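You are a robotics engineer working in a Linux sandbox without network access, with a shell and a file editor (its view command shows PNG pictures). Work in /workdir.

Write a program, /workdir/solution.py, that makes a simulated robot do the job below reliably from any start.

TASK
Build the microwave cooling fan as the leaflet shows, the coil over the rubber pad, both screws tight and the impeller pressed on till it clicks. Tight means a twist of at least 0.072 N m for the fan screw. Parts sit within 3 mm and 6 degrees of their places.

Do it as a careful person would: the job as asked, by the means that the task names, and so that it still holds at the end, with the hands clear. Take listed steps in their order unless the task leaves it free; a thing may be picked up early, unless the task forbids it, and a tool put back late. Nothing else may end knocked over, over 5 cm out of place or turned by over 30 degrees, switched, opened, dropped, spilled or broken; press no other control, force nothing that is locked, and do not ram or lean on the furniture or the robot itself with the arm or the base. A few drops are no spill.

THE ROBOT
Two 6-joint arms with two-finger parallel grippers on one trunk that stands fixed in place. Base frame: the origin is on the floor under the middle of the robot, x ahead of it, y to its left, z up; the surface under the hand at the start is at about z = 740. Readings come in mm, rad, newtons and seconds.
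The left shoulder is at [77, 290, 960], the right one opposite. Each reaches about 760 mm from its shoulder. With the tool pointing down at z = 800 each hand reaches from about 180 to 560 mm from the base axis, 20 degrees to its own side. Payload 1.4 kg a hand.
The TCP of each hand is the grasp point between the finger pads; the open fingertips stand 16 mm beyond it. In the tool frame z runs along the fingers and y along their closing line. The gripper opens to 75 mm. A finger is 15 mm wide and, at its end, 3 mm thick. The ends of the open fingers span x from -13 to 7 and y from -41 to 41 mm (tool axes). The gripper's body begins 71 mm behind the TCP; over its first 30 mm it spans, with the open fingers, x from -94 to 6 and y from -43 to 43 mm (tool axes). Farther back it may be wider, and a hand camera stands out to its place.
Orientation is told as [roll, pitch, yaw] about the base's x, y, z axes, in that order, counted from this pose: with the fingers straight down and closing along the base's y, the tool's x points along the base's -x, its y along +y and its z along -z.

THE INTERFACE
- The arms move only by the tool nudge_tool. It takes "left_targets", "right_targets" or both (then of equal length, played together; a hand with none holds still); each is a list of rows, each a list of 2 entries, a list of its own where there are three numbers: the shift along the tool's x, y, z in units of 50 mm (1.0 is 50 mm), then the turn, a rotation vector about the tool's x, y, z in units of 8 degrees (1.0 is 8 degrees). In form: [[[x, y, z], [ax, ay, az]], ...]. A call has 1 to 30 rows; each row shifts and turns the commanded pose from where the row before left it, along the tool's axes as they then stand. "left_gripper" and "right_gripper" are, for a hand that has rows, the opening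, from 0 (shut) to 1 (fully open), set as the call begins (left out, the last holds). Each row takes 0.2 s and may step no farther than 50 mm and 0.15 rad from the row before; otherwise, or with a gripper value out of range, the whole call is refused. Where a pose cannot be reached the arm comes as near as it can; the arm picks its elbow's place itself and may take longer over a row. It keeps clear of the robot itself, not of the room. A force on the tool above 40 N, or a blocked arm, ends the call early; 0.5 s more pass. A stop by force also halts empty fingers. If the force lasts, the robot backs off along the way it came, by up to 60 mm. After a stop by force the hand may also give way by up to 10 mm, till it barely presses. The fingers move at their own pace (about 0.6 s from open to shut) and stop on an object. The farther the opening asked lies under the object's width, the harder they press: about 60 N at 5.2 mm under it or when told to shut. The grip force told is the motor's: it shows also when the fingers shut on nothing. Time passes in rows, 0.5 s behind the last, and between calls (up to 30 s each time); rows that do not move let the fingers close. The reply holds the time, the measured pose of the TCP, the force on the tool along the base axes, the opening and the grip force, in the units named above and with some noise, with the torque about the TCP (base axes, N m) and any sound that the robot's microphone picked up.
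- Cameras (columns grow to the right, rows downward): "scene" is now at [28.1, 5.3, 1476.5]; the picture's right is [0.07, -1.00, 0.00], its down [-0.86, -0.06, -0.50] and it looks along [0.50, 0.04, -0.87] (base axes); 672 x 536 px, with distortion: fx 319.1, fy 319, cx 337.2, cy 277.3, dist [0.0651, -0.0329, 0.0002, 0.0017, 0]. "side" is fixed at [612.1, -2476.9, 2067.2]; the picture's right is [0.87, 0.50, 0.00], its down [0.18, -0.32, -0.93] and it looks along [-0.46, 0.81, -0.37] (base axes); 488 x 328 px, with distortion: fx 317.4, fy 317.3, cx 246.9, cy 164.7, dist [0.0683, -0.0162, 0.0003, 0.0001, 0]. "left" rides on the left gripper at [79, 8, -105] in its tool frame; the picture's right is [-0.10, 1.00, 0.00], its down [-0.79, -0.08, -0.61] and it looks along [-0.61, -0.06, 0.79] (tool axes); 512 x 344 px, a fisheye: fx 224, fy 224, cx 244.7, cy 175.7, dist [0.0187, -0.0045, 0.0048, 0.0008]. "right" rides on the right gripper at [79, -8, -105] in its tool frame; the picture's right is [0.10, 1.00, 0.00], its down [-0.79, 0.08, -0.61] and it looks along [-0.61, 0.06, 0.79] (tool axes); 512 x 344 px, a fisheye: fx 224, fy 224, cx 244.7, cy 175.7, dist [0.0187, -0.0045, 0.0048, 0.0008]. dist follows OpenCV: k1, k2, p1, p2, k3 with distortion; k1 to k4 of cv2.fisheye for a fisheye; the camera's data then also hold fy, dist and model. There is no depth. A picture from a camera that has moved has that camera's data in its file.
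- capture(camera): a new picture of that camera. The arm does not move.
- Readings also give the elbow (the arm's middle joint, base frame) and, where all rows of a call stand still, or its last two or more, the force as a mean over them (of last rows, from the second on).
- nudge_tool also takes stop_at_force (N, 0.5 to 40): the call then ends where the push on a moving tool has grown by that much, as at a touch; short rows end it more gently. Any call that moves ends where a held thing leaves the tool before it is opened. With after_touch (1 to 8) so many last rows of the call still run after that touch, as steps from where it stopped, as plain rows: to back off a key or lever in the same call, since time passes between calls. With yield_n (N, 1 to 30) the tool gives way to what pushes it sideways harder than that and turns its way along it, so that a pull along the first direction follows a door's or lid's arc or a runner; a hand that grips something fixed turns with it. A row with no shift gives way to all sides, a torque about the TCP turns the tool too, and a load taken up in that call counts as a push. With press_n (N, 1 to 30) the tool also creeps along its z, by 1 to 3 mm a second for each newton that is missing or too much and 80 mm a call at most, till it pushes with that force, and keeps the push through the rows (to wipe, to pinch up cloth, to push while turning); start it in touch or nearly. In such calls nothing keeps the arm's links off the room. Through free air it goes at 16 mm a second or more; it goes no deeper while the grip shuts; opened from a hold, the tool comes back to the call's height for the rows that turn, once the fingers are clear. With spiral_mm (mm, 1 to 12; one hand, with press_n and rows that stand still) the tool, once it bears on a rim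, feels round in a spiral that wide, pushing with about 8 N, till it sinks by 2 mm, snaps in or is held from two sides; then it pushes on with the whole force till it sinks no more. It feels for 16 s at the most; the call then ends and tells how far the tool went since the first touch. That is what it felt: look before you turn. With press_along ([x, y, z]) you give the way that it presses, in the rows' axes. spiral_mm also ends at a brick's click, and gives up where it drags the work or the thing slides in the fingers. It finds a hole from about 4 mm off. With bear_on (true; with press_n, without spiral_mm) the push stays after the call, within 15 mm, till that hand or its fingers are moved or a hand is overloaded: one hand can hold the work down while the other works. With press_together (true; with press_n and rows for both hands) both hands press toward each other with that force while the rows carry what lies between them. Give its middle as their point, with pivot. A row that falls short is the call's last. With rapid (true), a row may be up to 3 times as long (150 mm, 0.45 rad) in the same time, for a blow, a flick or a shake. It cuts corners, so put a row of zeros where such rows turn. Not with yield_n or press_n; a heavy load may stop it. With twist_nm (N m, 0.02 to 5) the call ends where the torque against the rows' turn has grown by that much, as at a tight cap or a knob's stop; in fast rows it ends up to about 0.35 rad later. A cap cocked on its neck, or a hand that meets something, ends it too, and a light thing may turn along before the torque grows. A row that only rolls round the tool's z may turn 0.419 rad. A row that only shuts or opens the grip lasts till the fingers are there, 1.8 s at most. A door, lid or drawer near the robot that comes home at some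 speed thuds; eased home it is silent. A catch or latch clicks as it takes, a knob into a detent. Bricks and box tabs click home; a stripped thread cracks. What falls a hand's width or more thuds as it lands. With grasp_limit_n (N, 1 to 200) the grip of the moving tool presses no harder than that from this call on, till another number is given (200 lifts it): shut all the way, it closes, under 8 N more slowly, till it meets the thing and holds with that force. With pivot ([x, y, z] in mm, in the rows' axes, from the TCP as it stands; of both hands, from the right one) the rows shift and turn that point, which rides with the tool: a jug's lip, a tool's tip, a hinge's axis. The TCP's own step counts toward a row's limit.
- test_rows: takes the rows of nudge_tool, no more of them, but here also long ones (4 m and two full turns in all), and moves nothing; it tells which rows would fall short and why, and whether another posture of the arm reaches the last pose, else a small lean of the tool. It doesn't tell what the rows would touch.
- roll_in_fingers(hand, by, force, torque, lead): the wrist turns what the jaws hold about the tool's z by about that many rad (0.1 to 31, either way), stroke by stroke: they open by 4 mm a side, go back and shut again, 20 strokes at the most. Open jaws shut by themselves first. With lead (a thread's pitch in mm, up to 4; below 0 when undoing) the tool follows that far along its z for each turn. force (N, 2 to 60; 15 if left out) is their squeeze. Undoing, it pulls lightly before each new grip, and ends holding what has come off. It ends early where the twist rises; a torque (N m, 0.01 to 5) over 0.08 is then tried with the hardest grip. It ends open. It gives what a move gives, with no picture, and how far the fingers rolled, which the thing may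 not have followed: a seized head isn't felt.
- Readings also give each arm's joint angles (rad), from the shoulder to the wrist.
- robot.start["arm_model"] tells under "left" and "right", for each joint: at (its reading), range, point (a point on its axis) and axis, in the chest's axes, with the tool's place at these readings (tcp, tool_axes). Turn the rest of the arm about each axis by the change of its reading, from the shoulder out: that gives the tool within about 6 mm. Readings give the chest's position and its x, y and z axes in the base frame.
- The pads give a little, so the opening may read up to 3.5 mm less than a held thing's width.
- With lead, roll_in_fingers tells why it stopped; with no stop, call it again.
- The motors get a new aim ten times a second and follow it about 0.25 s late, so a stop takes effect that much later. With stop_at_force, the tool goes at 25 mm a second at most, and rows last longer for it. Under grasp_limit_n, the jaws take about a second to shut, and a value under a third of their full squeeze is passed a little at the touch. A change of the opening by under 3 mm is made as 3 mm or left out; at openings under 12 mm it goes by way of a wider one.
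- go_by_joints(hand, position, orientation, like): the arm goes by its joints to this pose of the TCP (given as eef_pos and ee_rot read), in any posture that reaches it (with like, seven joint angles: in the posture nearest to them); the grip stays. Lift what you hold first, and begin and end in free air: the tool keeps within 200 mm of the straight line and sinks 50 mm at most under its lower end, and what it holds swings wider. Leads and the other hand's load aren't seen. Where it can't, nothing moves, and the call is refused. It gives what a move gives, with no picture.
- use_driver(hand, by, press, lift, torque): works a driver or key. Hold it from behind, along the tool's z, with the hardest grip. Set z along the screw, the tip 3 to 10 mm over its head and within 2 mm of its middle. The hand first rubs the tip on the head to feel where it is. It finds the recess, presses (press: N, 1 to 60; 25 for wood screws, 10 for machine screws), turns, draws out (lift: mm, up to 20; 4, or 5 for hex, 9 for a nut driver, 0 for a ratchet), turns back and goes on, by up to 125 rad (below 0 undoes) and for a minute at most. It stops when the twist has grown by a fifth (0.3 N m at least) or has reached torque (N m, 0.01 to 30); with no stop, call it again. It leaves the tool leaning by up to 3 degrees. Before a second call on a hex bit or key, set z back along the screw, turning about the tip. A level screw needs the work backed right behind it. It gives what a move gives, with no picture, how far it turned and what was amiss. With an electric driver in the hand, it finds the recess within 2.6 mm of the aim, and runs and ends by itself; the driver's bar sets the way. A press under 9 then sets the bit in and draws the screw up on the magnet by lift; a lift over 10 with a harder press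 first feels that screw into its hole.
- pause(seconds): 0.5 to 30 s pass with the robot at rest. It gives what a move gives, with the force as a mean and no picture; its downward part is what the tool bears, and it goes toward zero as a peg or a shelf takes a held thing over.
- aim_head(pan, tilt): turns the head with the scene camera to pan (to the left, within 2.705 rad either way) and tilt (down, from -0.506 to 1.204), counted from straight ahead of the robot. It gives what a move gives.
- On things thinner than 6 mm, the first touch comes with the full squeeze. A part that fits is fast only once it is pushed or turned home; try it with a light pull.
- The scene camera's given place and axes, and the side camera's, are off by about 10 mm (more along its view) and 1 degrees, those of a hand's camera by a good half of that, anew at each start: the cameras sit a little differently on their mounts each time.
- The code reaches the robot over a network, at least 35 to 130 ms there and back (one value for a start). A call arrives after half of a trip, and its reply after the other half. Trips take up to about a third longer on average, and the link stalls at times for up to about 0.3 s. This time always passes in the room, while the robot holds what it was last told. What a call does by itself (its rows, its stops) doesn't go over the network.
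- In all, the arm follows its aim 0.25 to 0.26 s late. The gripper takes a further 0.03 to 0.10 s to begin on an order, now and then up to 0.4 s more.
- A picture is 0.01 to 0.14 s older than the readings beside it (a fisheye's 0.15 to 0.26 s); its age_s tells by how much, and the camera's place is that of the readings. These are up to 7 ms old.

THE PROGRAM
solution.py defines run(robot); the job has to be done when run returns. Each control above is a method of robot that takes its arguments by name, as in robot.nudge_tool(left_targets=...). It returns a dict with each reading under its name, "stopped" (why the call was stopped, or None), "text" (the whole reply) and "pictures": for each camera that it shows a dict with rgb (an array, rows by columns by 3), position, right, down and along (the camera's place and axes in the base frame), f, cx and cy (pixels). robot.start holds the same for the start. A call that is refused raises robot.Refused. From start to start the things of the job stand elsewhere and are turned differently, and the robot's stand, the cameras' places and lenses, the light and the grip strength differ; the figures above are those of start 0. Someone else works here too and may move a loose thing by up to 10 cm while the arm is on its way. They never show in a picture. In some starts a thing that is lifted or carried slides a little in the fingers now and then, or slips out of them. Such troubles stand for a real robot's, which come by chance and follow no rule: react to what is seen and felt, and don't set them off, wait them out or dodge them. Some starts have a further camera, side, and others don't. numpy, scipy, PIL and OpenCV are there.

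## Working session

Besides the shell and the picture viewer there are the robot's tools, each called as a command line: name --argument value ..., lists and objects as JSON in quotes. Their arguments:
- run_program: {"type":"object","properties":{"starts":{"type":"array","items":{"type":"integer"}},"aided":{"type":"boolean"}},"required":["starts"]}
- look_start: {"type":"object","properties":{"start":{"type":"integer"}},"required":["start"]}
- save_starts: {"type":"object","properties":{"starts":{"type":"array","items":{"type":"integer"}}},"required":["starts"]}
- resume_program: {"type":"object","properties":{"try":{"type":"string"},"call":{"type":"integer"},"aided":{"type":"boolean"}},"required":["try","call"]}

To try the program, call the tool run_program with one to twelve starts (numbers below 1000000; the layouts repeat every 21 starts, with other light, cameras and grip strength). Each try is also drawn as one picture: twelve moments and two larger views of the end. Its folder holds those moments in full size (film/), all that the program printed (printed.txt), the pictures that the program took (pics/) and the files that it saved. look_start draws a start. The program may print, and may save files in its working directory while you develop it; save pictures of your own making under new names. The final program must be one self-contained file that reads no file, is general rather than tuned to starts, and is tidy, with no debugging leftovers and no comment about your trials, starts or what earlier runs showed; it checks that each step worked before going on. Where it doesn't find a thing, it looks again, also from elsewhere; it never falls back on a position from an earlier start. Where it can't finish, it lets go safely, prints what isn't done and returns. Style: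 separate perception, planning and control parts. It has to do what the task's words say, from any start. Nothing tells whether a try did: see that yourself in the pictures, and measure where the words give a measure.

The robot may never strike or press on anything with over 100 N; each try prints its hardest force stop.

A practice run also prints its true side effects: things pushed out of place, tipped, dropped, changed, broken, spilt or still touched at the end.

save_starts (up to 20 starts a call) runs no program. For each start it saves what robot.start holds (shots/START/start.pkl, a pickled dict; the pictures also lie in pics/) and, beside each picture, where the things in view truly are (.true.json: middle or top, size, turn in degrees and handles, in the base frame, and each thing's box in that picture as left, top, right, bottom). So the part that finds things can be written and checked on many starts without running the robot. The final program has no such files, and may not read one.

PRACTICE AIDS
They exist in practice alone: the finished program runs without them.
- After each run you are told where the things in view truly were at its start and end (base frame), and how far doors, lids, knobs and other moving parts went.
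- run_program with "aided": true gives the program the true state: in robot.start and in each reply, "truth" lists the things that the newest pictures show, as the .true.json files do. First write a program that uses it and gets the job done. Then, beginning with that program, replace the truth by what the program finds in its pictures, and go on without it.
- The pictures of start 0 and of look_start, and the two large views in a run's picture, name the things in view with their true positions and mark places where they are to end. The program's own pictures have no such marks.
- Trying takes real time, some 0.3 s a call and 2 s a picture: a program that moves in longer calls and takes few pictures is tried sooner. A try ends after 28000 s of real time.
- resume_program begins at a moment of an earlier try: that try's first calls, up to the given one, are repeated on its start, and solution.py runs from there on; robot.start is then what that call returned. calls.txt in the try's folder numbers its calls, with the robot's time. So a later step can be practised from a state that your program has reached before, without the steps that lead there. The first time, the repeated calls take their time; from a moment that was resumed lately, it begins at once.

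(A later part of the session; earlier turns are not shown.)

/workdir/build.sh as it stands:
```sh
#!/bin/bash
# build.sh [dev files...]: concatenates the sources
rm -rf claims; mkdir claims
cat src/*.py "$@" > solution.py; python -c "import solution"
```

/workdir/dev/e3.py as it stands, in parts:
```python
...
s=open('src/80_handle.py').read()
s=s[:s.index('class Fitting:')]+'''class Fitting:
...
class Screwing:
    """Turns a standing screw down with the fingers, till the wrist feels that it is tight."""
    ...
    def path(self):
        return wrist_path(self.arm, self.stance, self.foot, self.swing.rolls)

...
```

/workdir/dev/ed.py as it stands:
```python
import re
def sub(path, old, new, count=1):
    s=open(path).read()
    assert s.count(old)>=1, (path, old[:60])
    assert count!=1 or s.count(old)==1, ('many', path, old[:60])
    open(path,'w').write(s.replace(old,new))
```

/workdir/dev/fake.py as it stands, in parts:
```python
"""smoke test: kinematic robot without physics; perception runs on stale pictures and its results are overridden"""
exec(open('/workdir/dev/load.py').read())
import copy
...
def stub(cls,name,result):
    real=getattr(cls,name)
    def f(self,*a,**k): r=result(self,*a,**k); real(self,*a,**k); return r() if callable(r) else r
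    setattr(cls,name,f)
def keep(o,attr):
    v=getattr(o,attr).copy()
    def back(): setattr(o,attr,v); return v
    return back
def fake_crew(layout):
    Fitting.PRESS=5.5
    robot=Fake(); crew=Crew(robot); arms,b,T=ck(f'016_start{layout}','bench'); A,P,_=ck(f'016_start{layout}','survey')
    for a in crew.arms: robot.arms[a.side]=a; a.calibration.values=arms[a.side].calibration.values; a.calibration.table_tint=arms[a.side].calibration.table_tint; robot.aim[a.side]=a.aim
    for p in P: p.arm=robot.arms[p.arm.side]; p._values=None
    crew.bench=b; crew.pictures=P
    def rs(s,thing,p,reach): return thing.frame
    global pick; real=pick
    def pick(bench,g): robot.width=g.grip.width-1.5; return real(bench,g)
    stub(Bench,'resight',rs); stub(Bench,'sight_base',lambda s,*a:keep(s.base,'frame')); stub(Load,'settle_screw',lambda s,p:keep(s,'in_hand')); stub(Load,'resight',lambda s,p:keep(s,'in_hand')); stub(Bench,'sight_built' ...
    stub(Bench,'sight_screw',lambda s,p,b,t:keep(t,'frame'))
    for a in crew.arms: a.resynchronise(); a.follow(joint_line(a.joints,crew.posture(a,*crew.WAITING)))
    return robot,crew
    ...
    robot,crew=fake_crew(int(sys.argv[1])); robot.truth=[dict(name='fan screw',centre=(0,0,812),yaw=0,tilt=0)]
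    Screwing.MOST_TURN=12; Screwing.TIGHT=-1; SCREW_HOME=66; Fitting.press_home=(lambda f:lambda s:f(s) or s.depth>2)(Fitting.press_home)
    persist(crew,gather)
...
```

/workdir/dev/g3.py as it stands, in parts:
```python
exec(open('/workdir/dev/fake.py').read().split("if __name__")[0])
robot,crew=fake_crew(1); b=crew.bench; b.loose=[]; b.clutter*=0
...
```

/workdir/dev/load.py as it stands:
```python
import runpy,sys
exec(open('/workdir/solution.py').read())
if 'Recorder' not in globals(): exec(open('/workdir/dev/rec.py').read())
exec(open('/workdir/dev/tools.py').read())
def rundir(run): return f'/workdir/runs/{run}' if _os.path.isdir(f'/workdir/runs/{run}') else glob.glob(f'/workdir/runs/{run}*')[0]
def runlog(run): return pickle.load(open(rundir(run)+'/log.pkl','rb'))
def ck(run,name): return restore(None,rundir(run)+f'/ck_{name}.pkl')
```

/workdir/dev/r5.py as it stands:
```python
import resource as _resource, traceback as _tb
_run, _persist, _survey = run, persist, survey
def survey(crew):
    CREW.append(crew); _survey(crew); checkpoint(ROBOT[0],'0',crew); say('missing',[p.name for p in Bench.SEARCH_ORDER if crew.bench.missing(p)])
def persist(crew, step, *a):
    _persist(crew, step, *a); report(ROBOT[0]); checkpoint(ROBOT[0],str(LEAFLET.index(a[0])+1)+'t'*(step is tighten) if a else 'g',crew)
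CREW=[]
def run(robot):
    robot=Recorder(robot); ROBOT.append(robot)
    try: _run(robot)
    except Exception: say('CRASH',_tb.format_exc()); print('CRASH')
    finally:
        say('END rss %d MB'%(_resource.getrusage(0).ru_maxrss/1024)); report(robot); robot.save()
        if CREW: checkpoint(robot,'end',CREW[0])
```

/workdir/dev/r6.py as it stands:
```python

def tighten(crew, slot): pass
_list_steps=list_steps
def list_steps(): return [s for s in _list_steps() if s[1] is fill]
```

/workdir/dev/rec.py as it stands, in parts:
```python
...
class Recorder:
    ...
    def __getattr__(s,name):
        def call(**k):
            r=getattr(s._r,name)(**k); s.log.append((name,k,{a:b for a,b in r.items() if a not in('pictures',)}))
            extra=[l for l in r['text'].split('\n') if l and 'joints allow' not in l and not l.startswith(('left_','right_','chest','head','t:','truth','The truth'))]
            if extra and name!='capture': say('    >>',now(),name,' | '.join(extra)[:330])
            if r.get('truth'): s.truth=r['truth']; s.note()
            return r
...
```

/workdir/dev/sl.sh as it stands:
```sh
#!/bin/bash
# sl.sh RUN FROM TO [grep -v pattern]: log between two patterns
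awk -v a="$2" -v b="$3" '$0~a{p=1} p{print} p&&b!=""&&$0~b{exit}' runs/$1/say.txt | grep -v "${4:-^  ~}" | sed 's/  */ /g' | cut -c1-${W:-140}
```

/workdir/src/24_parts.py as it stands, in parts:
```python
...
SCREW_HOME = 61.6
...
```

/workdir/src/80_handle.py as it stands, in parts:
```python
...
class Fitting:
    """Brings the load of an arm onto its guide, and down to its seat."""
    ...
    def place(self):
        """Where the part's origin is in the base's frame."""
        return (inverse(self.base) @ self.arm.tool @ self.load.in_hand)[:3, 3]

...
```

```bash
cd /workdir; tail -5 dev/fake.py | cut -c1-250; python - <<'EOF'
import sys; sys.path.insert(0,'/workdir/dev')
from ed import sub
sub('dev/fake.py',"stub(Bench,'sight_screw',lambda s,p,b,t:keep(t,'frame'))","stub(Load,'tip_is_hidden',lambda s,p:True)")
sub('dev/fake.py',"Screwing.MOST_TURN=12; Screwing.TIGHT=-1; SCREW_HOME=66; ","Screwing.twist=property(lambda s:.2*(s.turn_left<0)); Fitting.depth=property(lambda s:s.slot.entry-s.place[2]+2); ")
EOF
(time timeout 550 python dev/fake.py 3 16) 2>&1 | tail -25 | cut -c1-170
```

```text
    for w,step,slot in list_steps()[:int(sys.argv[2])]:
        try: persist(crew,step,slot)
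        except Failed as e: print('FAILED',e); break
        print(w,'t %.0f calls %d cpu %.0f'%(robot.t,robot.n,time.process_time()))
    stand_down(crew)
Traceback (most recent call last):
  File "/workdir/dev/fake.py", line 50, in <module>
    persist(crew,gather)
    ~~~~~~~^^^^^^^^^^^^^
  File "<string>", line 2972, in persist
IndexError: list index out of range

real	0m1.632s
user	0m2.043s
sys	0m0.088s
```

```bash
cd /workdir; ./build.sh dev/rec.py; (time timeout 550 python dev/fake.py 3 16) 2>&1 | tail -25 | cut -c1-170
```

```text
fit the grommet t 40 calls 26 cpu 3
fit the grommet t 72 calls 48 cpu 4
fit the flat bridge t 105 calls 70 cpu 5
fit the spacer t 134 calls 91 cpu 6
fit the spacer t 171 calls 113 cpu 7
fit the rotor t 205 calls 134 cpu 8
fit the stator t 237 calls 155 cpu 9
fit the spacer t 265 calls 176 cpu 10
fit the spacer t 292 calls 197 cpu 11
fit the blue bridge t 321 calls 218 cpu 11
fit the screw t 375 calls 256 cpu 15
fit the screw t 440 calls 294 cpu 18
tighten a screw t 648 calls 401 cpu 22
tighten a screw t 831 calls 496 cpu 25
fit the collar t 867 calls 519 cpu 26
fit the impeller t 895 calls 539 cpu 27

real	0m26.754s
user	0m27.149s
sys	0m0.132s
```

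```bash
cd /workdir; python - <<'EOF'
import sys; sys.path.insert(0,'/workdir/dev')
from ed import sub
sub('dev/rec.py',"            if r.get('truth'): s.truth","            if r.get('t',0)>CAP[0]: CAP[0]=1e9; raise RuntimeError('time cap')\n            if r.get('truth'): s.truth")
open('dev/rec.py','a').write('CAP=[1900]\n')
open('dev/r6.py','a').write('CAP[0]=1000\n')
EOF
./build.sh dev/rec.py dev/r5.py dev/r6.py; du -sh store runs; df -h . | tail -1
```

```text
1.3G	store
2.3G	runs
/dev/vda        252G  5.2G   76G   7% /
```

run_program --starts '[233,235,237,238,242,243,244,245,246,248,249]' --aided true

```text
start 233: the program ran to its end; ended at 816 s after 475 calls; force stops 3, the hardest at 40 N; side effects: none; picture: runs/025_start233/film.png
truly, at the start (base frame, mm): fan base middle [528.0, -120.0, 776.0], turned 75.0 degrees; rubber grommet middle [412.0, -14.0, 745.0], turned -179.0 degrees; brass spacer middle [381.0, -130.0, 745.0], turned 8.0 degrees; brass spacer middle [479.0, 84.0, 745.0], turned -156.0 degrees; rubber grommet middle [608.0, 36.0, 745.0], turned 70.0 degrees; brass spacer middle [424.0, -120.0, 745.0], turned 161.0 degrees; flat bearing bridge middle [352.0, 19.0, 744.0], turned -178.0 degrees; fan rotor middle [466.0, 155.0, 781.0], turned 77.0 degrees; fan stator middle [381.0, 238.0, 754.0], turned -5.0 degrees; blue bearing bridge middle [641.0, -70.0, 746.0], turned -64.0 degrees; thrust collar middle [349.0, -39.0, 745.0], turned 50.0 degrees; fan impeller middle [597.0, -295.0, 753.0], turned -63.0 degrees; fan screw block middle [492.0, -300.0, 748.0], turned -90.0 degrees; stator rest middle [546.0, 210.0, 745.0], turned -90.0 degrees; rotor block middle [602.0, 90.0, 749.0], turned -90.0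 degrees; green screwdriver middle [491.0, -437.0, 755.0], turned -22.0 degrees
truly, at the end (base frame, mm): fan base middle [528.0, -120.0, 776.0], turned 75.0 degrees; rubber grommet middle [525.0, -143.0, 757.0], turned -18.0 degrees; brass spacer middle [537.0, -99.0, 775.0], turned 14.0 degrees; brass spacer middle [525.0, -143.0, 803.0], turned -131.0 degrees; rubber grommet middle [536.0, -99.0, 757.0], turned -25.0 degrees; brass spacer middle [525.0, -143.0, 775.0], turned -6.0 degrees; brass spacer middle [536.0, -99.0, 803.0], turned -162.0 degrees; flat bearing bridge middle [531.0, -121.0, 766.0], turned -105.0 degrees; fan rotor middle [531.0, -121.0, 798.0], turned 108.0 degrees; fan stator middle [516.0, -117.0, 789.0], turned 75.0 degrees; blue bearing bridge middle [642.0, -70.0, 746.0], turned -63.0 degrees; thrust collar middle [349.0, -39.0, 745.0], turned 50.0 degrees; fan impeller middle [597.0, -295.0, 753.0], turned -63.0 degrees; fan screw middle [645.0, -137.0, 744.0], turned 167.0 degrees; fan screw middle [407.0, -173.0, 744.0], turned 132.0 degrees; green screwdriver middle [491.0, -437.0, 755.0], turned -22.0 degrees
Trouble: the flat bridge is not where it was.
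Trouble: the right arm was stopped: stopped in row 5 (right hand): the force on the tool passed its limit at 40 N (the readings are from after the stop); the commanded pose is now the measured one.
Trouble: the right arm was stopped: stopped in row 6 (right hand): the force on the tool passed its limit at 40 N (the readings are from after the stop); the commanded pose is now the measured one.
Trouble: no blue bridge lies within reach.
Trouble: no blue bridge lies within reach.
Trouble: no blue bridge lies within reach.
Trouble: no blue bridge lies within reach.
Trouble: no blue bridge lies within reach.
Trouble: the right arm was stopped: stopped in row 9 (right hand): the force on the tool passed its limit at 40 N (the readings are from after the stop); the commanded pose is now the measured one.
Given up, as the right arm was stopped: stopped in row 9 (right hand): the force on the tool passed its limit at 40 N (the readings are from after the stop); the commanded pose is now the measured one. Not done: fit the blue bridge; fit the screw; fit the screw; fit the collar; fit the impeller.

start 235: the program ran to its end; ended at 1005 s after 584 calls; force stops 0; side effects: none; picture: runs/025_start235/film.png
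truly, at the start (base frame, mm): fan base middle [453.0, -78.0, 776.0], turned -136.0 degrees; rubber grommet middle [528.0, 200.0, 745.0], turned -42.0 degrees; brass spacer middle [560.0, 27.0, 745.0], turned 66.0 degrees; brass spacer middle [293.0, -72.0, 745.0], turned 43.0 degrees; rubber grommet middle [518.0, 126.0, 745.0], turned -144.0 degrees; brass spacer middle [569.0, -81.0, 745.0], turned -110.0 degrees; brass spacer middle [541.0, -1.0, 745.0], turned -63.0 degrees; flat bearing bridge middle [437.0, 172.0, 744.0], turned 40.0 degrees; fan rotor middle [373.0, 31.0, 781.0], turned 97.0 degrees; fan stator middle [608.0, 232.0, 754.0], turned -71.0 degrees; blue bearing bridge middle [267.0, -149.0, 746.0], turned -120.0 degrees; thrust collar middle [526.0, 59.0, 745.0], turned 84.0 degrees; fan impeller middle [391.0, -223.0, 753.0], turned -29.0 degrees; fan screw middle [318.0, 70.0, 744.0], turned -2.0 degrees; fan screw block middle [277.0, -206.0, 748.0], turned -135.0 degrees; green screwdriver middle [269.0, -360.0, 755.0], turned -19.0 degrees
truly, at the end (base frame, mm): fan base middle [453.0, -76.0, 776.0], turned -136.0 degrees; rubber grommet middle [467.0, -59.0, 757.0], turned -120.0 degrees; brass spacer middle [434.0, -90.0, 803.0], turned 115.0 degrees; rubber grommet middle [435.0, -90.0, 757.0], turned -123.0 degrees; brass spacer middle [435.0, -90.0, 775.0], turned -63.0 degrees; brass spacer middle [467.0, -59.0, 803.0], turned -8.0 degrees; flat bearing bridge middle [450.0, -74.0, 766.0], turned 44.0 degrees; fan rotor middle [347.0, -9.0, 761.0], turned -133.0 degrees; fan stator middle [460.0, -85.0, 789.0], turned -136.0 degrees; blue bearing bridge middle [348.0, 4.0, 768.0], turned -176.0 degrees; fan impeller middle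 [352.0, 31.0, 782.0], turned -13.0 degrees; fan screw middle [369.0, 3.0, 760.0], turned 0.0 degrees; fan screw middle [326.0, 1.0, 771.0], turned 134.0 degrees; stator rest middle [676.0, 116.0, 745.0], turned -135.0 degrees; green screwdriver middle [269.0, -360.0, 755.0], turned -19.0 degrees; rotor block middle [631.0, -8.0, 749.0], turned -135.0 degrees
Trouble: the impeller does not go home.
Trouble: the impeller is not where it was.
CRASH

start 237: the program ran to its end; ended at 1006 s after 589 calls; force stops 0; side effects: none; picture: runs/025_start237/film.png
truly, at the start (base frame, mm): fan base middle [529.0, 38.0, 776.0], turned -24.0 degrees; rubber grommet middle [691.0, 188.0, 745.0], turned -86.0 degrees; brass spacer middle [386.0, 259.0, 745.0], turned 47.0 degrees; rubber grommet middle [479.0, -89.0, 745.0], turned -68.0 degrees; brass spacer middle [515.0, 193.0, 745.0], turned -155.0 degrees; brass spacer middle [410.0, 164.0, 745.0], turned 124.0 degrees; flat bearing bridge middle [437.0, 333.0, 744.0], turned 130.0 degrees; fan rotor middle [365.0, 148.0, 781.0], turned -178.0 degrees; fan stator middle [485.0, 429.0, 754.0], turned 54.0 degrees; blue bearing bridge middle [579.0, -94.0, 746.0], turned -169.0 degrees; thrust collar middle [697.0, 61.0, 745.0], turned 136.0 degrees; fan impeller middle [627.0, -215.0, 753.0], turned 14.0 degrees; fan screw middle [397.0, 39.0, 743.0], turned 145.0 degrees; green screwdriver middle [483.0, -351.0, 755.0], turned 5.0 degrees; stator rest middle [546.0, 310.0, 745.0], turned -90.0 degrees; fan screw block middle [492.0, -200.0, 748.0], turned -90.0 degrees
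truly, at the end (base frame, mm): fan base middle [529.0, 38.0, 776.0], turned -24.0 degrees; rubber grommet middle [548.0, 27.0, 757.0], turned -106.0 degrees; brass spacer middle [507.0, 45.0, 803.0], turned 122.0 degrees; brass spacer middle [548.0, 27.0, 803.0], turned -39.0 degrees; rubber grommet middle [507.0, 45.0, 757.0], turned 14.0 degrees; brass spacer middle [508.0, 45.0, 775.0], turned 116.0 degrees; brass spacer middle [549.0, 27.0, 775.0], turned -155.0 degrees; flat bearing bridge middle [528.0, 37.0, 766.0], turned 156.0 degrees; fan rotor middle [528.0, 37.0, 798.0], turned -84.0 degrees; fan stator middle [533.0, 49.0, 789.0], turned -25.0 degrees; blue bearing bridge middle [528.0, 36.0, 814.0], turned -24.0 degrees; thrust collar middle [351.0, 0.0, 745.0], turned 44.0 degrees; fan impeller middle [627.0, -215.0, 753.0], turned 14.0 degrees; fan screw middle [548.0, 27.0, 815.0], turned -111.0 degrees; fan screw middle [507.0, 45.0, 815.0], turned -160.0 degrees; fan screw block middle [492.0, -200.0, 748.0], turned -90.0 degrees
Trouble: the left hand has lost its hold.
Trouble: the screw has passed beside its hole.
CRASH

start 238: the program ran to its end; ended at 1001 s after 588 calls; force stops 0; side effects: fm impeller is still touched; picture: runs/025_start238/film.png
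truly, at the start (base frame, mm): fan base middle [488.0, -106.0, 776.0], turned 95.0 degrees; rubber grommet middle [518.0, -244.0, 745.0], turned -116.0 degrees; brass spacer middle [474.0, 84.0, 745.0], turned -84.0 degrees; rubber grommet middle [390.0, -90.0, 745.0], turned 137.0 degrees; brass spacer middle [308.0, 100.0, 745.0], turned 110.0 degrees; brass spacer middle [430.0, -273.0, 745.0], turned 56.0 degrees; flat bearing bridge middle [614.0, -100.0, 744.0], turned 164.0 degrees; fan rotor middle [389.0, -204.0, 781.0], turned 107.0 degrees; fan stator middle [323.0, 206.0, 754.0], turned 168.0 degrees; blue bearing bridge middle [380.0, -364.0, 746.0], turned 80.0 degrees; thrust collar middle [298.0, -20.0, 745.0], turned 127.0 degrees; fan impeller middle [569.0, -339.0, 753.0], turned -153.0 degrees; fan screw middle [321.0, -337.0, 743.0], turned -110.0 degrees; fan screw block middle [442.0, -350.0, 748.0], turned -90.0 degrees; stator rest middle [496.0, 160.0, 745.0], turned -90.0 degrees; rotor block middle [552.0, 40.0, 749.0], turned -90.0 degrees
truly, at the end (base frame, mm): fan base middle [488.0, -106.0, 776.0], turned 95.0 degrees; rubber grommet middle [489.0, -83.0, 757.0], turned 95.0 degrees; brass spacer middle [492.0, -128.0, 803.0], turned -38.0 degrees; brass spacer middle [489.0, -83.0, 803.0], turned 49.0 degrees; rubber grommet middle [493.0, -128.0, 757.0], turned -53.0 degrees; brass spacer middle [488.0, -83.0, 775.0], turned 140.0 degrees; brass spacer middle [492.0, -128.0, 775.0], turned -131.0 degrees; flat bearing bridge middle [490.0, -105.0, 766.0], turned -85.0 degrees; fan rotor middle [342.0, -78.0, 761.0], turned -79.0 degrees; fan stator middle [476.0, -107.0, 789.0], turned 95.0 degrees; blue bearing bridge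 middle [341.0, -91.0, 769.0], turned 85.0 degrees; thrust collar middle [341.0, -102.0, 774.0], turned -175.0 degrees; fan impeller middle [341.0, -116.0, 784.0], turned 6.0 degrees; fan screw middle [342.0, -78.0, 787.0], turned 76.0 degrees; fan screw middle [340.0, -101.0, 747.0], turned -35.0 degrees; rotor block middle [552.0, 40.0, 749.0], turned -90.0 degrees
Trouble: the right arm was stopped: stopped in row 5 (right hand): the arm was blocked; the commanded pose is now the measured one.
Trouble: the impeller does not go home.
CRASH

start 242: the program ran to its end; ended at 665 s after 372 calls; force stops 0; side effects: none; picture: runs/025_start242/film.png
truly, at the start (base frame, mm): fan base middle [341.0, 111.0, 776.0], turned 6.0 degrees; rubber grommet middle [514.0, 247.0, 745.0], turned -45.0 degrees; brass spacer middle [266.0, -97.0, 745.0], turned 13.0 degrees; brass spacer middle [462.0, 84.0, 745.0], turned 152.0 degrees; rubber grommet middle [377.0, 3.0, 745.0], turned -102.0 degrees; brass spacer middle [194.0, 207.0, 745.0], turned -71.0 degrees; flat bearing bridge middle [332.0, 247.0, 744.0], turned -139.0 degrees; fan rotor middle [214.0, 311.0, 781.0], turned 121.0 degrees; fan stator middle [325.0, 467.0, 754.0], turned -12.0 degrees; blue bearing bridge middle [539.0, 66.0, 746.0], turned -31.0 degrees; thrust collar middle [208.0, 19.0, 745.0], turned 150.0 degrees; fan impeller middle [494.0, -123.0, 753.0], turned -87.0 degrees; fan screw middle [265.0, -38.0, 744.0], turned 50.0 degrees; stator rest middle [396.0, 360.0, 745.0], turned -90.0 degrees; fan screw block middle [342.0, -150.0, 748.0], turned -90.0 degrees; rotor block middle [452.0, 240.0, 749.0], turned -90.0 degrees
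truly, at the end (base frame, mm): fan base middle [341.0, 111.0, 776.0], turned 7.0 degrees; rubber grommet middle [364.0, 111.0, 757.0], turned 84.0 degrees; brass spacer middle [266.0, -97.0, 745.0], turned 13.0 degrees; brass spacer middle [319.0, 107.0, 775.0], turned -38.0 degrees; rubber grommet middle [319.0, 107.0, 757.0], turned -130.0 degrees; brass spacer middle [364.0, 112.0, 775.0], turned -39.0 degrees; brass spacer middle [194.0, 207.0, 745.0], turned -71.0 degrees; flat bearing bridge middle [342.0, 109.0, 766.0], turned -174.0 degrees; fan rotor middle [356.0, -50.0, 754.0], turned 134.0 degrees; fan stator middle [325.0, 467.0, 754.0], turned -12.0 degrees; blue bearing bridge middle [539.0, 66.0, 746.0], turned -31.0 degrees; thrust collar middle [208.0, 19.0, 745.0], turned 150.0 degrees; fan impeller middle [494.0, -123.0, 753.0], turned -87.0 degrees; fan screw middle [265.0, -38.0, 744.0], turned 50.0 degrees; stator rest middle [396.0, 360.0, 745.0], turned -90.0 degrees; green screwdriver middle [309.0, -280.0, 755.0], turned -10.0 degrees
Trouble: the rotor does not go onto the flat bridge.
Trouble: the fingers do not come down round the rotor.
Trouble: the rotor is not where it was.
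Trouble: the rotor is not where it was.
Trouble: the fingers did not get hold of the rotor.
Trouble: the fingers did not get hold of the rotor.
Given up, as the fingers did not get hold of the rotor. Not done: fit the rotor; fit the stator; fit the spacer; fit the spacer; fit the blue bridge; fit the screw; fit the screw; fit the collar; fit the impeller.

start 243: the program ran to its end; ended at 1003 s after 590 calls; force stops 0; side effects: none; picture: runs/025_start243/film.png
truly, at the start (base frame, mm): fan base middle [545.0, 30.0, 776.0], turned 90.0 degrees; rubber grommet middle [436.0, 234.0, 745.0], turned -117.0 degrees; brass spacer middle [428.0, 64.0, 745.0], turned 97.0 degrees; brass spacer middle [433.0, 14.0, 745.0], turned 6.0 degrees; rubber grommet middle [642.0, 80.0, 745.0], turned -162.0 degrees; brass spacer middle [347.0, 48.0, 745.0], turned -143.0 degrees; brass spacer middle [324.0, 407.0, 745.0], turned 155.0 degrees; flat bearing bridge middle [397.0, 154.0, 744.0], turned -119.0 degrees; fan rotor middle [489.0, 380.0, 781.0], turned -173.0 degrees; fan stator middle [343.0, 255.0, 754.0], turned 79.0 degrees; blue bearing bridge middle [566.0, -274.0, 746.0], turned 31.0 degrees; thrust collar middle [282.0, -151.0, 745.0], turned 128.0 degrees; fan impeller middle [556.0, -128.0, 753.0], turned 52.0 degrees; fan screw middle [383.0, 56.0, 743.0], turned -178.0 degrees; fan screw middle [375.0, -157.0, 744.0], turned 16.0 degrees; stator rest middle [496.0, 310.0, 745.0], turned -90.0 degrees
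truly, at the end (base frame, mm): fan base middle [544.0, 30.0, 776.0], turned 90.0 degrees; rubber grommet middle [547.0, 8.0, 757.0], turned -95.0 degrees; brass spacer middle [547.0, 8.0, 775.0], turned 111.0 degrees; brass spacer middle [547.0, 8.0, 803.0], turned -172.0 degrees; brass spacer middle [547.0, 53.0, 803.0], turned -25.0 degrees; flat bearing bridge middle [546.0, 30.0, 766.0], turned 90.0 degrees; fan rotor middle [458.0, 180.0, 761.0], turned 138.0 degrees; fan stator middle [532.0, 31.0, 789.0], turned 91.0 degrees; blue bearing bridge middle [459.0, 193.0, 768.0], turned 18.0 degrees; fan impeller middle [461.0, 220.0, 783.0], turned 139.0 degrees; fan screw block middle [442.0, -200.0, 748.0], turned -90.0 degrees; green screwdriver middle [454.0, -353.0, 755.0], turned 7.0 degrees; stator rest middle [496.0, 310.0, 745.0], turned -90.0 degrees; leaflet middle [788.0, 137.0, 873.0], turned -89.0 degrees; rotor block middle [552.0, 190.0, 749.0], turned -90.0 degrees
Trouble: the screw is not where it was.
Trouble: the right arm was stopped: stopped in row 5 (right hand): the arm was blocked; the commanded pose is now the measured one.
Trouble: the impeller does not go home.
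Trouble: the impeller is not where it was.
CRASH

start 244: the program ran to its end; ended at 1000 s after 603 calls; force stops 1, the hardest at 40 N; side effects: none; picture: runs/025_start244/film.png
truly, at the start (base frame, mm): fan base middle [441.0, 102.0, 776.0], turned 147.0 degrees; rubber grommet middle [407.0, 348.0, 745.0], turned 50.0 degrees; brass spacer middle [314.0, 175.0, 745.0], turned 25.0 degrees; brass spacer middle [458.0, -48.0, 745.0], turned 35.0 degrees; rubber grommet middle [303.0, 123.0, 745.0], turned 11.0 degrees; brass spacer middle [421.0, 409.0, 745.0], turned 100.0 degrees; flat bearing bridge middle [625.0, 103.0, 744.0], turned -93.0 degrees; fan rotor middle [345.0, 375.0, 781.0], turned -74.0 degrees; fan stator middle [449.0, 264.0, 754.0], turned -16.0 degrees; blue bearing bridge middle [346.0, -30.0, 746.0], turned 4.0 degrees; thrust collar middle [326.0, 217.0, 745.0], turned 177.0 degrees; fan impeller middle [593.0, -80.0, 753.0], turned -106.0 degrees; fan screw middle [341.0, -138.0, 743.0], turned -89.0 degrees; green screwdriver middle [367.0, -285.0, 755.0], turned -19.0 degrees; stator rest middle [496.0, 360.0, 745.0], turned -90.0 degrees; rotor block middle [552.0, 240.0, 749.0], turned -90.0 degrees
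truly, at the end (base frame, mm): fan base middle [441.0, 102.0, 776.0], turned 147.0 degrees; rubber grommet middle [423.0, 117.0, 757.0], turned 14.0 degrees; brass spacer middle [424.0, 116.0, 803.0], turned 106.0 degrees; flat bearing bridge middle [442.0, 105.0, 766.0], turned -34.0 degrees; fan rotor middle [473.0, 198.0, 761.0], turned -75.0 degrees; fan stator middle [434.0, 92.0, 789.0], turned 147.0 degrees; blue bearing bridge middle [465.0, 208.0, 768.0], turned 57.0 degrees; thrust collar middle [459.0, 216.0, 773.0], turned 17.0 degrees; fan impeller middle [450.0, 231.0, 782.0], turned 29.0 degrees; fan screw middle [517.0, 137.0, 743.0], turned 10.0 degrees; rotor block middle [552.0, 240.0, 749.0], turned -90.0 degrees; stator rest middle [496.0, 360.0, 745.0], turned -90.0 degrees; green screwdriver middle [367.0, -285.0, 755.0], turned -19.0 degrees; leaflet middle [775.0, 57.0, 873.0], turned -87.0 degrees; fan screw block middle [442.0, -150.0, 748.0], turned -90.0 degrees
Trouble: the grommet is not where it was.
Trouble: the left arm was stopped: stopped in row 4 (left hand): the force on the tool passed its limit at 40 N (the readings are from after the stop); the commanded pose is now the measured one.
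Trouble: the blue bridge does not go home.
Trouble: the right arm was stopped: stopped in row 5 (right hand): the arm was blocked; the commanded pose is now the measured one.
Trouble: the left arm was stopped: stopped in row 5 (left hand): the arm was blocked; the commanded pose is now the measured one.
Trouble: the impeller is not where it was.
CRASH

start 245: the program ran to its end; ended at 489 s after 232 calls; force stops 0; side effects: none; picture: runs/025_start245/film.png
truly, at the start (base frame, mm): fan base middle [547.0, -111.0, 776.0], turned 10.0 degrees; rubber grommet middle [323.0, 77.0, 745.0], turned -97.0 degrees; brass spacer middle [306.0, 217.0, 745.0], turned -35.0 degrees; brass spacer middle [353.0, -228.0, 745.0], turned 97.0 degrees; rubber grommet middle [434.0, 179.0, 745.0], turned -16.0 degrees; brass spacer middle [305.0, -2.0, 745.0], turned -108.0 degrees; flat bearing bridge middle [362.0, -125.0, 744.0], turned -133.0 degrees; fan rotor middle [345.0, 166.0, 781.0], turned -59.0 degrees; fan stator middle [424.0, 77.0, 755.0], turned 54.0 degrees; blue bearing bridge middle [418.0, -265.0, 746.0], turned -21.0 degrees; thrust collar middle [425.0, -81.0, 745.0], turned 127.0 degrees; fan impeller middle [548.0, -315.0, 753.0], turned 117.0 degrees; fan screw middle [339.0, -275.0, 744.0], turned 16.0 degrees; stator rest middle [394.0, 26.0, 745.0], turned -100.0 degrees; fan screw block middle [442.0, -350.0, 748.0], turned -90.0 degrees; rotor block middle [552.0, 40.0, 749.0], turned -90.0 degrees
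truly, at the end (base frame, mm): fan base middle [547.0, -111.0, 776.0], turned 10.0 degrees; rubber grommet middle [323.0, 77.0, 745.0], turned -97.0 degrees; brass spacer middle [306.0, 217.0, 745.0], turned -35.0 degrees; brass spacer middle [353.0, -228.0, 745.0], turned 97.0 degrees; rubber grommet middle [434.0, 179.0, 745.0], turned -16.0 degrees; brass spacer middle [642.0, 46.0, 745.0], turned 31.0 degrees; brass spacer middle [305.0, -2.0, 745.0], turned -108.0 degrees; flat bearing bridge middle [362.0, -125.0, 744.0], turned -133.0 degrees; fan rotor middle [345.0, 166.0, 781.0], turned -59.0 degrees; fan stator middle [424.0, 77.0, 755.0], turned 54.0 degrees; blue bearing bridge middle [418.0, -265.0, 746.0], turned -21.0 degrees; thrust collar middle [425.0, -81.0, 745.0], turned 127.0 degrees; fan impeller middle [548.0, -315.0, 753.0], turned 117.0 degrees; fan screw middle [339.0, -275.0, 744.0], turned 16.0 degrees; fan screw block middle [442.0, -350.0, 748.0], turned -90.0 degrees; green screwdriver middle [525.0, -497.0, 755.0], turned 0.0 degrees
Trouble: no grommet lies within reach.
Trouble: no grommet lies within reach.
Trouble: no grommet lies within reach.
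Trouble: no grommet lies within reach.
Trouble: the fingers do not come down round the grommet.
Trouble: the grommet is not where it was.
Given up, as the grommet is not where it was. Not done: fit the grommet; fit the grommet; fit the flat bridge; fit the spacer; fit the spacer; fit the rotor; fit the stator; fit the spacer; fit the spacer; fit the blue bridge; fit the screw; fit the screw; fit the collar; fit the impeller.

start 246: the program ran to its end; ended at 1003 s after 596 calls; force stops 0; side effects: none; picture: runs/025_start246/film.png
truly, at the start (base frame, mm): fan base middle [421.0, -202.0, 776.0], turned 89.0 degrees; rubber grommet middle [382.0, 60.0, 745.0], turned -59.0 degrees; brass spacer middle [401.0, -69.0, 745.0], turned -39.0 degrees; brass spacer middle [496.0, -9.0, 745.0], turned 55.0 degrees; rubber grommet middle [312.0, -53.0, 745.0], turned 153.0 degrees; brass spacer middle [363.0, -64.0, 745.0], turned 146.0 degrees; flat bearing bridge middle [297.0, 77.0, 744.0], turned 20.0 degrees; fan rotor middle [408.0, 121.0, 781.0], turned 163.0 degrees; fan stator middle [448.0, 266.0, 754.0], turned 151.0 degrees; blue bearing bridge middle [288.0, -284.0, 746.0], turned -113.0 degrees; thrust collar middle [314.0, -111.0, 745.0], turned -89.0 degrees; fan impeller middle [581.0, -279.0, 753.0], turned -2.0 degrees; fan screw block middle [442.0, -350.0, 748.0], turned -90.0 degrees; stator rest middle [496.0, 160.0, 745.0], turned -90.0 degrees; green screwdriver middle [445.0, -480.0, 755.0], turned 14.0 degrees; rotor block middle [552.0, 40.0, 749.0], turned -90.0 degrees
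truly, at the end (base frame, mm): fan base middle [421.0, -202.0, 776.0], turned 89.0 degrees; brass spacer middle [423.0, -224.0, 775.0], turned 139.0 degrees; brass spacer middle [423.0, -179.0, 803.0], turned -134.0 degrees; rubber grommet middle [424.0, -180.0, 757.0], turned 169.0 degrees; brass spacer middle [423.0, -224.0, 803.0], turned 9.0 degrees; brass spacer middle [423.0, -179.0, 775.0], turned 161.0 degrees; flat bearing bridge middle [423.0, -202.0, 766.0], turned 89.0 degrees; fan rotor middle [453.0, -309.0, 762.0], turned 64.0 degrees; fan stator middle [409.0, -202.0, 789.0], turned 89.0 degrees; blue bearing bridge middle [464.0, -314.0, 769.0], turned 153.0 degrees; fan impeller middle [486.0, -329.0, 786.0], turned 131.0 degrees; fan screw middle [453.0, -180.0, 755.0], turned 133.0 degrees; fan screw middle [499.0, -185.0, 743.0], turned -118.0 degrees; rotor block middle [552.0, 40.0, 749.0], turned -90.0 degrees; stator rest middle [496.0, 160.0, 745.0], turned -90.0 degrees; fan screw block middle [441.0, -356.0, 748.0], turned -91.0 degrees
Trouble: the impeller does not go home.
Trouble: the right hand has lost its hold.
Trouble: no impeller lies within reach.
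Trouble: no impeller lies within reach.
Trouble: no impeller lies within reach.
CRASH

start 248: the program ran to its end; ended at 1001 s after 573 calls; force stops 0; side effects: none; picture: runs/025_start248/film.png
truly, at the start (base frame, mm): fan base middle [470.0, 100.0, 776.0], turned 3.0 degrees; rubber grommet middle [302.0, 170.0, 745.0], turned -12.0 degrees; brass spacer middle [329.0, 315.0, 745.0], turned -155.0 degrees; rubber grommet middle [584.0, 318.0, 745.0], turned 170.0 degrees; brass spacer middle [609.0, 188.0, 745.0], turned 179.0 degrees; brass spacer middle [390.0, -71.0, 745.0], turned -11.0 degrees; flat bearing bridge middle [451.0, 220.0, 744.0], turned 39.0 degrees; fan rotor middle [349.0, 131.0, 781.0], turned -26.0 degrees; fan stator middle [481.0, 377.0, 758.0], turned -118.0 degrees; blue bearing bridge middle [432.0, -6.0, 746.0], turned 149.0 degrees; thrust collar middle [302.0, 39.0, 745.0], turned 34.0 degrees; fan impeller middle [570.0, -132.0, 753.0], turned -162.0 degrees; fan screw middle [292.0, -3.0, 743.0], turned 161.0 degrees; stator rest middle [453.0, 337.0, 745.0], turned -75.0 degrees; fan screw block middle [442.0, -150.0, 748.0], turned -90.0 degrees; rotor block middle [552.0, 240.0, 749.0], turned -90.0 degrees
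truly, at the end (base frame, mm): fan base middle [470.0, 99.0, 776.0], turned 3.0 degrees; rubber grommet middle [447.0, 95.0, 757.0], turned 142.0 degrees; brass spacer middle [448.0, 96.0, 803.0], turned 66.0 degrees; flat bearing bridge middle [469.0, 97.0, 766.0], turned 3.0 degrees; fan rotor middle [393.0, 15.0, 762.0], turned -143.0 degrees; fan stator middle [469.0, 112.0, 789.0], turned 3.0 degrees; blue bearing bridge middle [385.0, 25.0, 769.0], turned -122.0 degrees; fan impeller middle [370.0, 45.0, 787.0], turned -79.0 degrees; green screwdriver middle [443.0, -303.0, 755.0], turned 15.0 degrees; fan screw block middle [442.0, -150.0, 748.0], turned -90.0 degrees; stator rest middle [453.0, 337.0, 745.0], turned -75.0 degrees; leaflet middle [766.0, 57.0, 873.0], turned -92.0 degrees; rotor block middle [552.0, 240.0, 749.0], turned -90.0 degrees
Trouble: the screw is not where it was.
Trouble: the right arm was stopped: stopped in row 5 (right hand): the arm was blocked; the commanded pose is now the measured one.
Trouble: the impeller is not where it was.
Trouble: no impeller lies within reach.
Trouble: no impeller lies within reach.
CRASH

start 249: the program ran to its end; ended at 1001 s after 589 calls; force stops 0; side effects: fm stator is still touched; picture: runs/025_start249/film.png
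truly, at the start (base frame, mm): fan base middle [545.0, 25.0, 776.0], turned -179.0 degrees; rubber grommet middle [622.0, 241.0, 745.0], turned -59.0 degrees; brass spacer middle [302.0, 235.0, 745.0], turned -171.0 degrees; brass spacer middle [572.0, -125.0, 745.0], turned -81.0 degrees; rubber grommet middle [302.0, 187.0, 745.0], turned -136.0 degrees; brass spacer middle [396.0, 59.0, 745.0], turned 83.0 degrees; brass spacer middle [387.0, 150.0, 745.0], turned -84.0 degrees; flat bearing bridge middle [322.0, 299.0, 744.0], turned -60.0 degrees; fan rotor middle [440.0, 127.0, 781.0], turned -130.0 degrees; fan stator middle [419.0, 253.0, 754.0], turned 72.0 degrees; blue bearing bridge middle [319.0, 120.0, 746.0], turned 167.0 degrees; thrust collar middle [442.0, 15.0, 745.0], turned -124.0 degrees; fan impeller middle [321.0, -101.0, 753.0], turned 8.0 degrees; fan screw block middle [442.0, -150.0, 748.0], turned -90.0 degrees; rotor block middle [552.0, 240.0, 749.0], turned -90.0 degrees; stator rest middle [496.0, 360.0, 745.0], turned -90.0 degrees
truly, at the end (base frame, mm): fan base middle [545.0, 25.0, 776.0], turned -179.0 degrees; brass spacer middle [572.0, -125.0, 745.0], turned -81.0 degrees; rubber grommet middle [522.0, 27.0, 757.0], turned -51.0 degrees; brass spacer middle [568.0, 28.0, 775.0], turned 177.0 degrees; brass spacer middle [523.0, 27.0, 775.0], turned -73.0 degrees; flat bearing bridge middle [546.0, 28.0, 766.0], turned 1.0 degrees; fan rotor middle [546.0, 28.0, 799.0], turned -85.0 degrees; fan stator middle [332.0, 32.0, 774.0], turned 150.0 degrees; blue bearing bridge middle [319.0, 120.0, 746.0], turned 167.0 degrees; thrust collar middle [442.0, 15.0, 745.0], turned -124.0 degrees; fan impeller middle [321.0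, -101.0, 753.0], turned 8.0 degrees; fan screw middle [552.0, -66.0, 744.0], turned -89.0 degrees; fan screw middle [446.0, -52.0, 744.0], turned 127.0 degrees; fan screw block middle [442.0, -150.0, 748.0], turned -90.0 degrees; green screwdriver middle [507.0, -262.0, 755.0], turned -19.0 degrees
Trouble: the stator could not be taken up.
Trouble: the stator could not be taken up.
Trouble: the stator could not be taken up.
CRASH
```

```bash
cd /workdir; for s in 235 238 243 246; do echo "== $s"; W=190 dev/sl.sh 025_start$s 'PLAN impeller' 'TROUBLE' '^  ~\|wrist\|land' | tail -n +4 | head -22; done
```

```text
== 235
 [534] lifted 20.3 57.5 N (z75 y41 t0) (z75 y148 t0)
 [536] look: off entry [-4.67 -3.16 20.92] turn [-5. -1. 2.] open 20.3 (z75 y41 t0) (z75 y148 t0)
 [538] look: off entry [-1.59 -0.59 1.69] turn [-5. 15. -2.] open 20.3 (z75 y41 t0) (z75 y148 t0)
 [540] trim miss 0.41 probe 0.0 dip depth 7.2 [ 1.95 -0.07]
 [541] look: off entry [ 1.64 0.24 -6.61] turn [ -3. -7. -19.] open 20.3 (z75 y41 t0) (z75 y148 t0)
 [542] push 8 [ 1.3 -0.27 2.25] [ -5. -7. -19.] [-1.7, -0.8, 9.7]
 [543] push 13 [ 0.96 -0.29 1.87] [ -5. -6. -17.] [-0.5, -0.1, 13.7]
 [544] push 18 [ 1.22 -0.49 0.9 ] [ -6. -8. -18.] [-0.8, -0.3, 19.1]
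 >> [545] nudge_tool heard: snap
 [545] push 23 [ 2.65 -0.94 -2.34] [ -8. -14. -18.] [-1.4, -0.3, 24.5]
 [546] push 28 [ 4.12 -1.34 -7.34] [-11. -26. -18.] [-0.1, -0.4, 27.7]
[547] TROUBLE the impeller does not go home
== 238
 [505] closed 20.2 50.3 N [-0.37 -0. 35.05]
 [506] lifted 20.2 50.5 N (z75 y-105 t0)
 [508] look: off entry [-1.22 2.62 20.58] turn [-2. 18. -7.] open 20.2 (z75 y-105 t0) (z75 y91 t0)
 [510] look: off entry [-1.08 -0.05 4.06] turn [-13. -5. -5.] open 20.2 (z75 y-105 t0)
 [513] trim miss 0.38 probe 0.0 dip depth 4.0 [0.06 0.87]
 [514] rub depth 3.6 [0.27 0.23]
 [515] look: off entry [-0.44 0.83 -3.15] turn [ 11. -3. -23.] open 20.2 (z75 y-105 t0) (z75 y91 t0)
 [516] push 8 [-0.51 1.47 5.76] [ 11. -4. -22.] [1.8, 1.4, 11.4]
 [517] push 13 [-1.11 1.9 5.01] [ 14. -5. -23.] [-1.7, -0.2, 12.5]
 [518] push 18 [-1.27 2.22 3.74] [ 17. -3. -23.] [-2.9, -0.3, 18.0]
 >> [519] nudge_tool heard: snap
 [519] push 23 [-1.48 2.33 1.69] [ 21. -2. -23.] [-3.2, 0.9, 23.4]
 [520] push 28 [-2.2 4.26 -4.11] [ 38. 4. -23.] [-0.7, 1.0, 28.0]
 >> [521] nudge_tool stops so far: 1 | stopped in row 5 (right hand): the arm was blocked; the commanded pose is now the measured one
[521] TROUBLE the right arm was stopped: stopped in row 5 (right hand): the arm was blocked; the commanded pose is now the measured one
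== 243
 [512] lifted 20.4 50.3 N (z75 y-160 t0) (z75 y52 t0)
 [514] look: off entry [ 2.64 3.28 21.77] turn [10. -9. 5.] open 20.4 (z75 y-160 t0) (z75 y52 t0)
 [516] look: off entry [-2.04 -2.85 4.33] turn [-16. -8. 0.] open 20.4 (z75 y-160 t0) (z75 y52 t0)
 [520] trim miss 0.23 probe 0.0 dip depth 0.6 [-0.04 -0.53]
 [521] rub depth 0.4 [ 0.6 -4.05]
 [522] look: off entry [ 0.4 -3.31 -0.33] turn [ -5. -19. -16.] open 20.4 (z75 y-160 t0) (z75 y52 t0)
 [523] push 8 [ 0.97 -3.3 9.18] [ -6. -21. -18.] [-2.9, -1.9, 10.5]
 [524] push 13 [-0.72 -0.41 7.08] [ 7. -13. -17.] [-5.0, -2.8, 15.2]
 >> [525] nudge_tool stops so far: 1 | stopped in row 5 (right hand): the arm was blocked; the commanded pose is now the measured one
[525] TROUBLE the right arm was stopped: stopped in row 5 (right hand): the arm was blocked; the commanded pose is now the measured one
== 246
 [469] lifted 20.4 55.7 N 
 [471] look: off entry [-0.44 0.26 22.18] turn [ 0. -17. 2.] open 20.4 (z75 y138 t0)
 [473] look: off entry [ 1.25 -2.02 5.75] turn [-17. 4. -2.] open 20.4 (z75 y138 t0)
 [477] trim miss 0.40 probe 0.0 dip depth 5.5 [1.67 0.58]
 [478] look: off entry [ 0.03 0.78 -6.1 ] turn [ 3. -1. 1.] open 20.4 (z75 y138 t0)
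 [479] push 8 [0.56 1.45 2.72] [ 3. -4. 1.] [-0.1, 0.2, 9.2]
 [480] push 13 [0.67 1.35 2.41] [ 3. -5. 1.] [-1.6, 0.2, 13.5]
 [481] push 18 [1.05 1.61 1.62] [ 4. -7. 2.] [1.2, 0.2, 19.3]
 >> [482] nudge_tool heard: snap
 [482] push 23 [ 0.74 3.7 -1.01] [13. -6. 2.] [0.1, 0.5, 23.5]
 [483] push 28 [ 0.57 4.42 -4.99] [21. -3. 2.] [2.6, 0.5, 28.1]
 [484] push 33 [ 0.52 4.94 -6.25] [24. -3. 2.] [-3.1, -0.8, 33.1]
[485] TROUBLE the impeller does not go home
```

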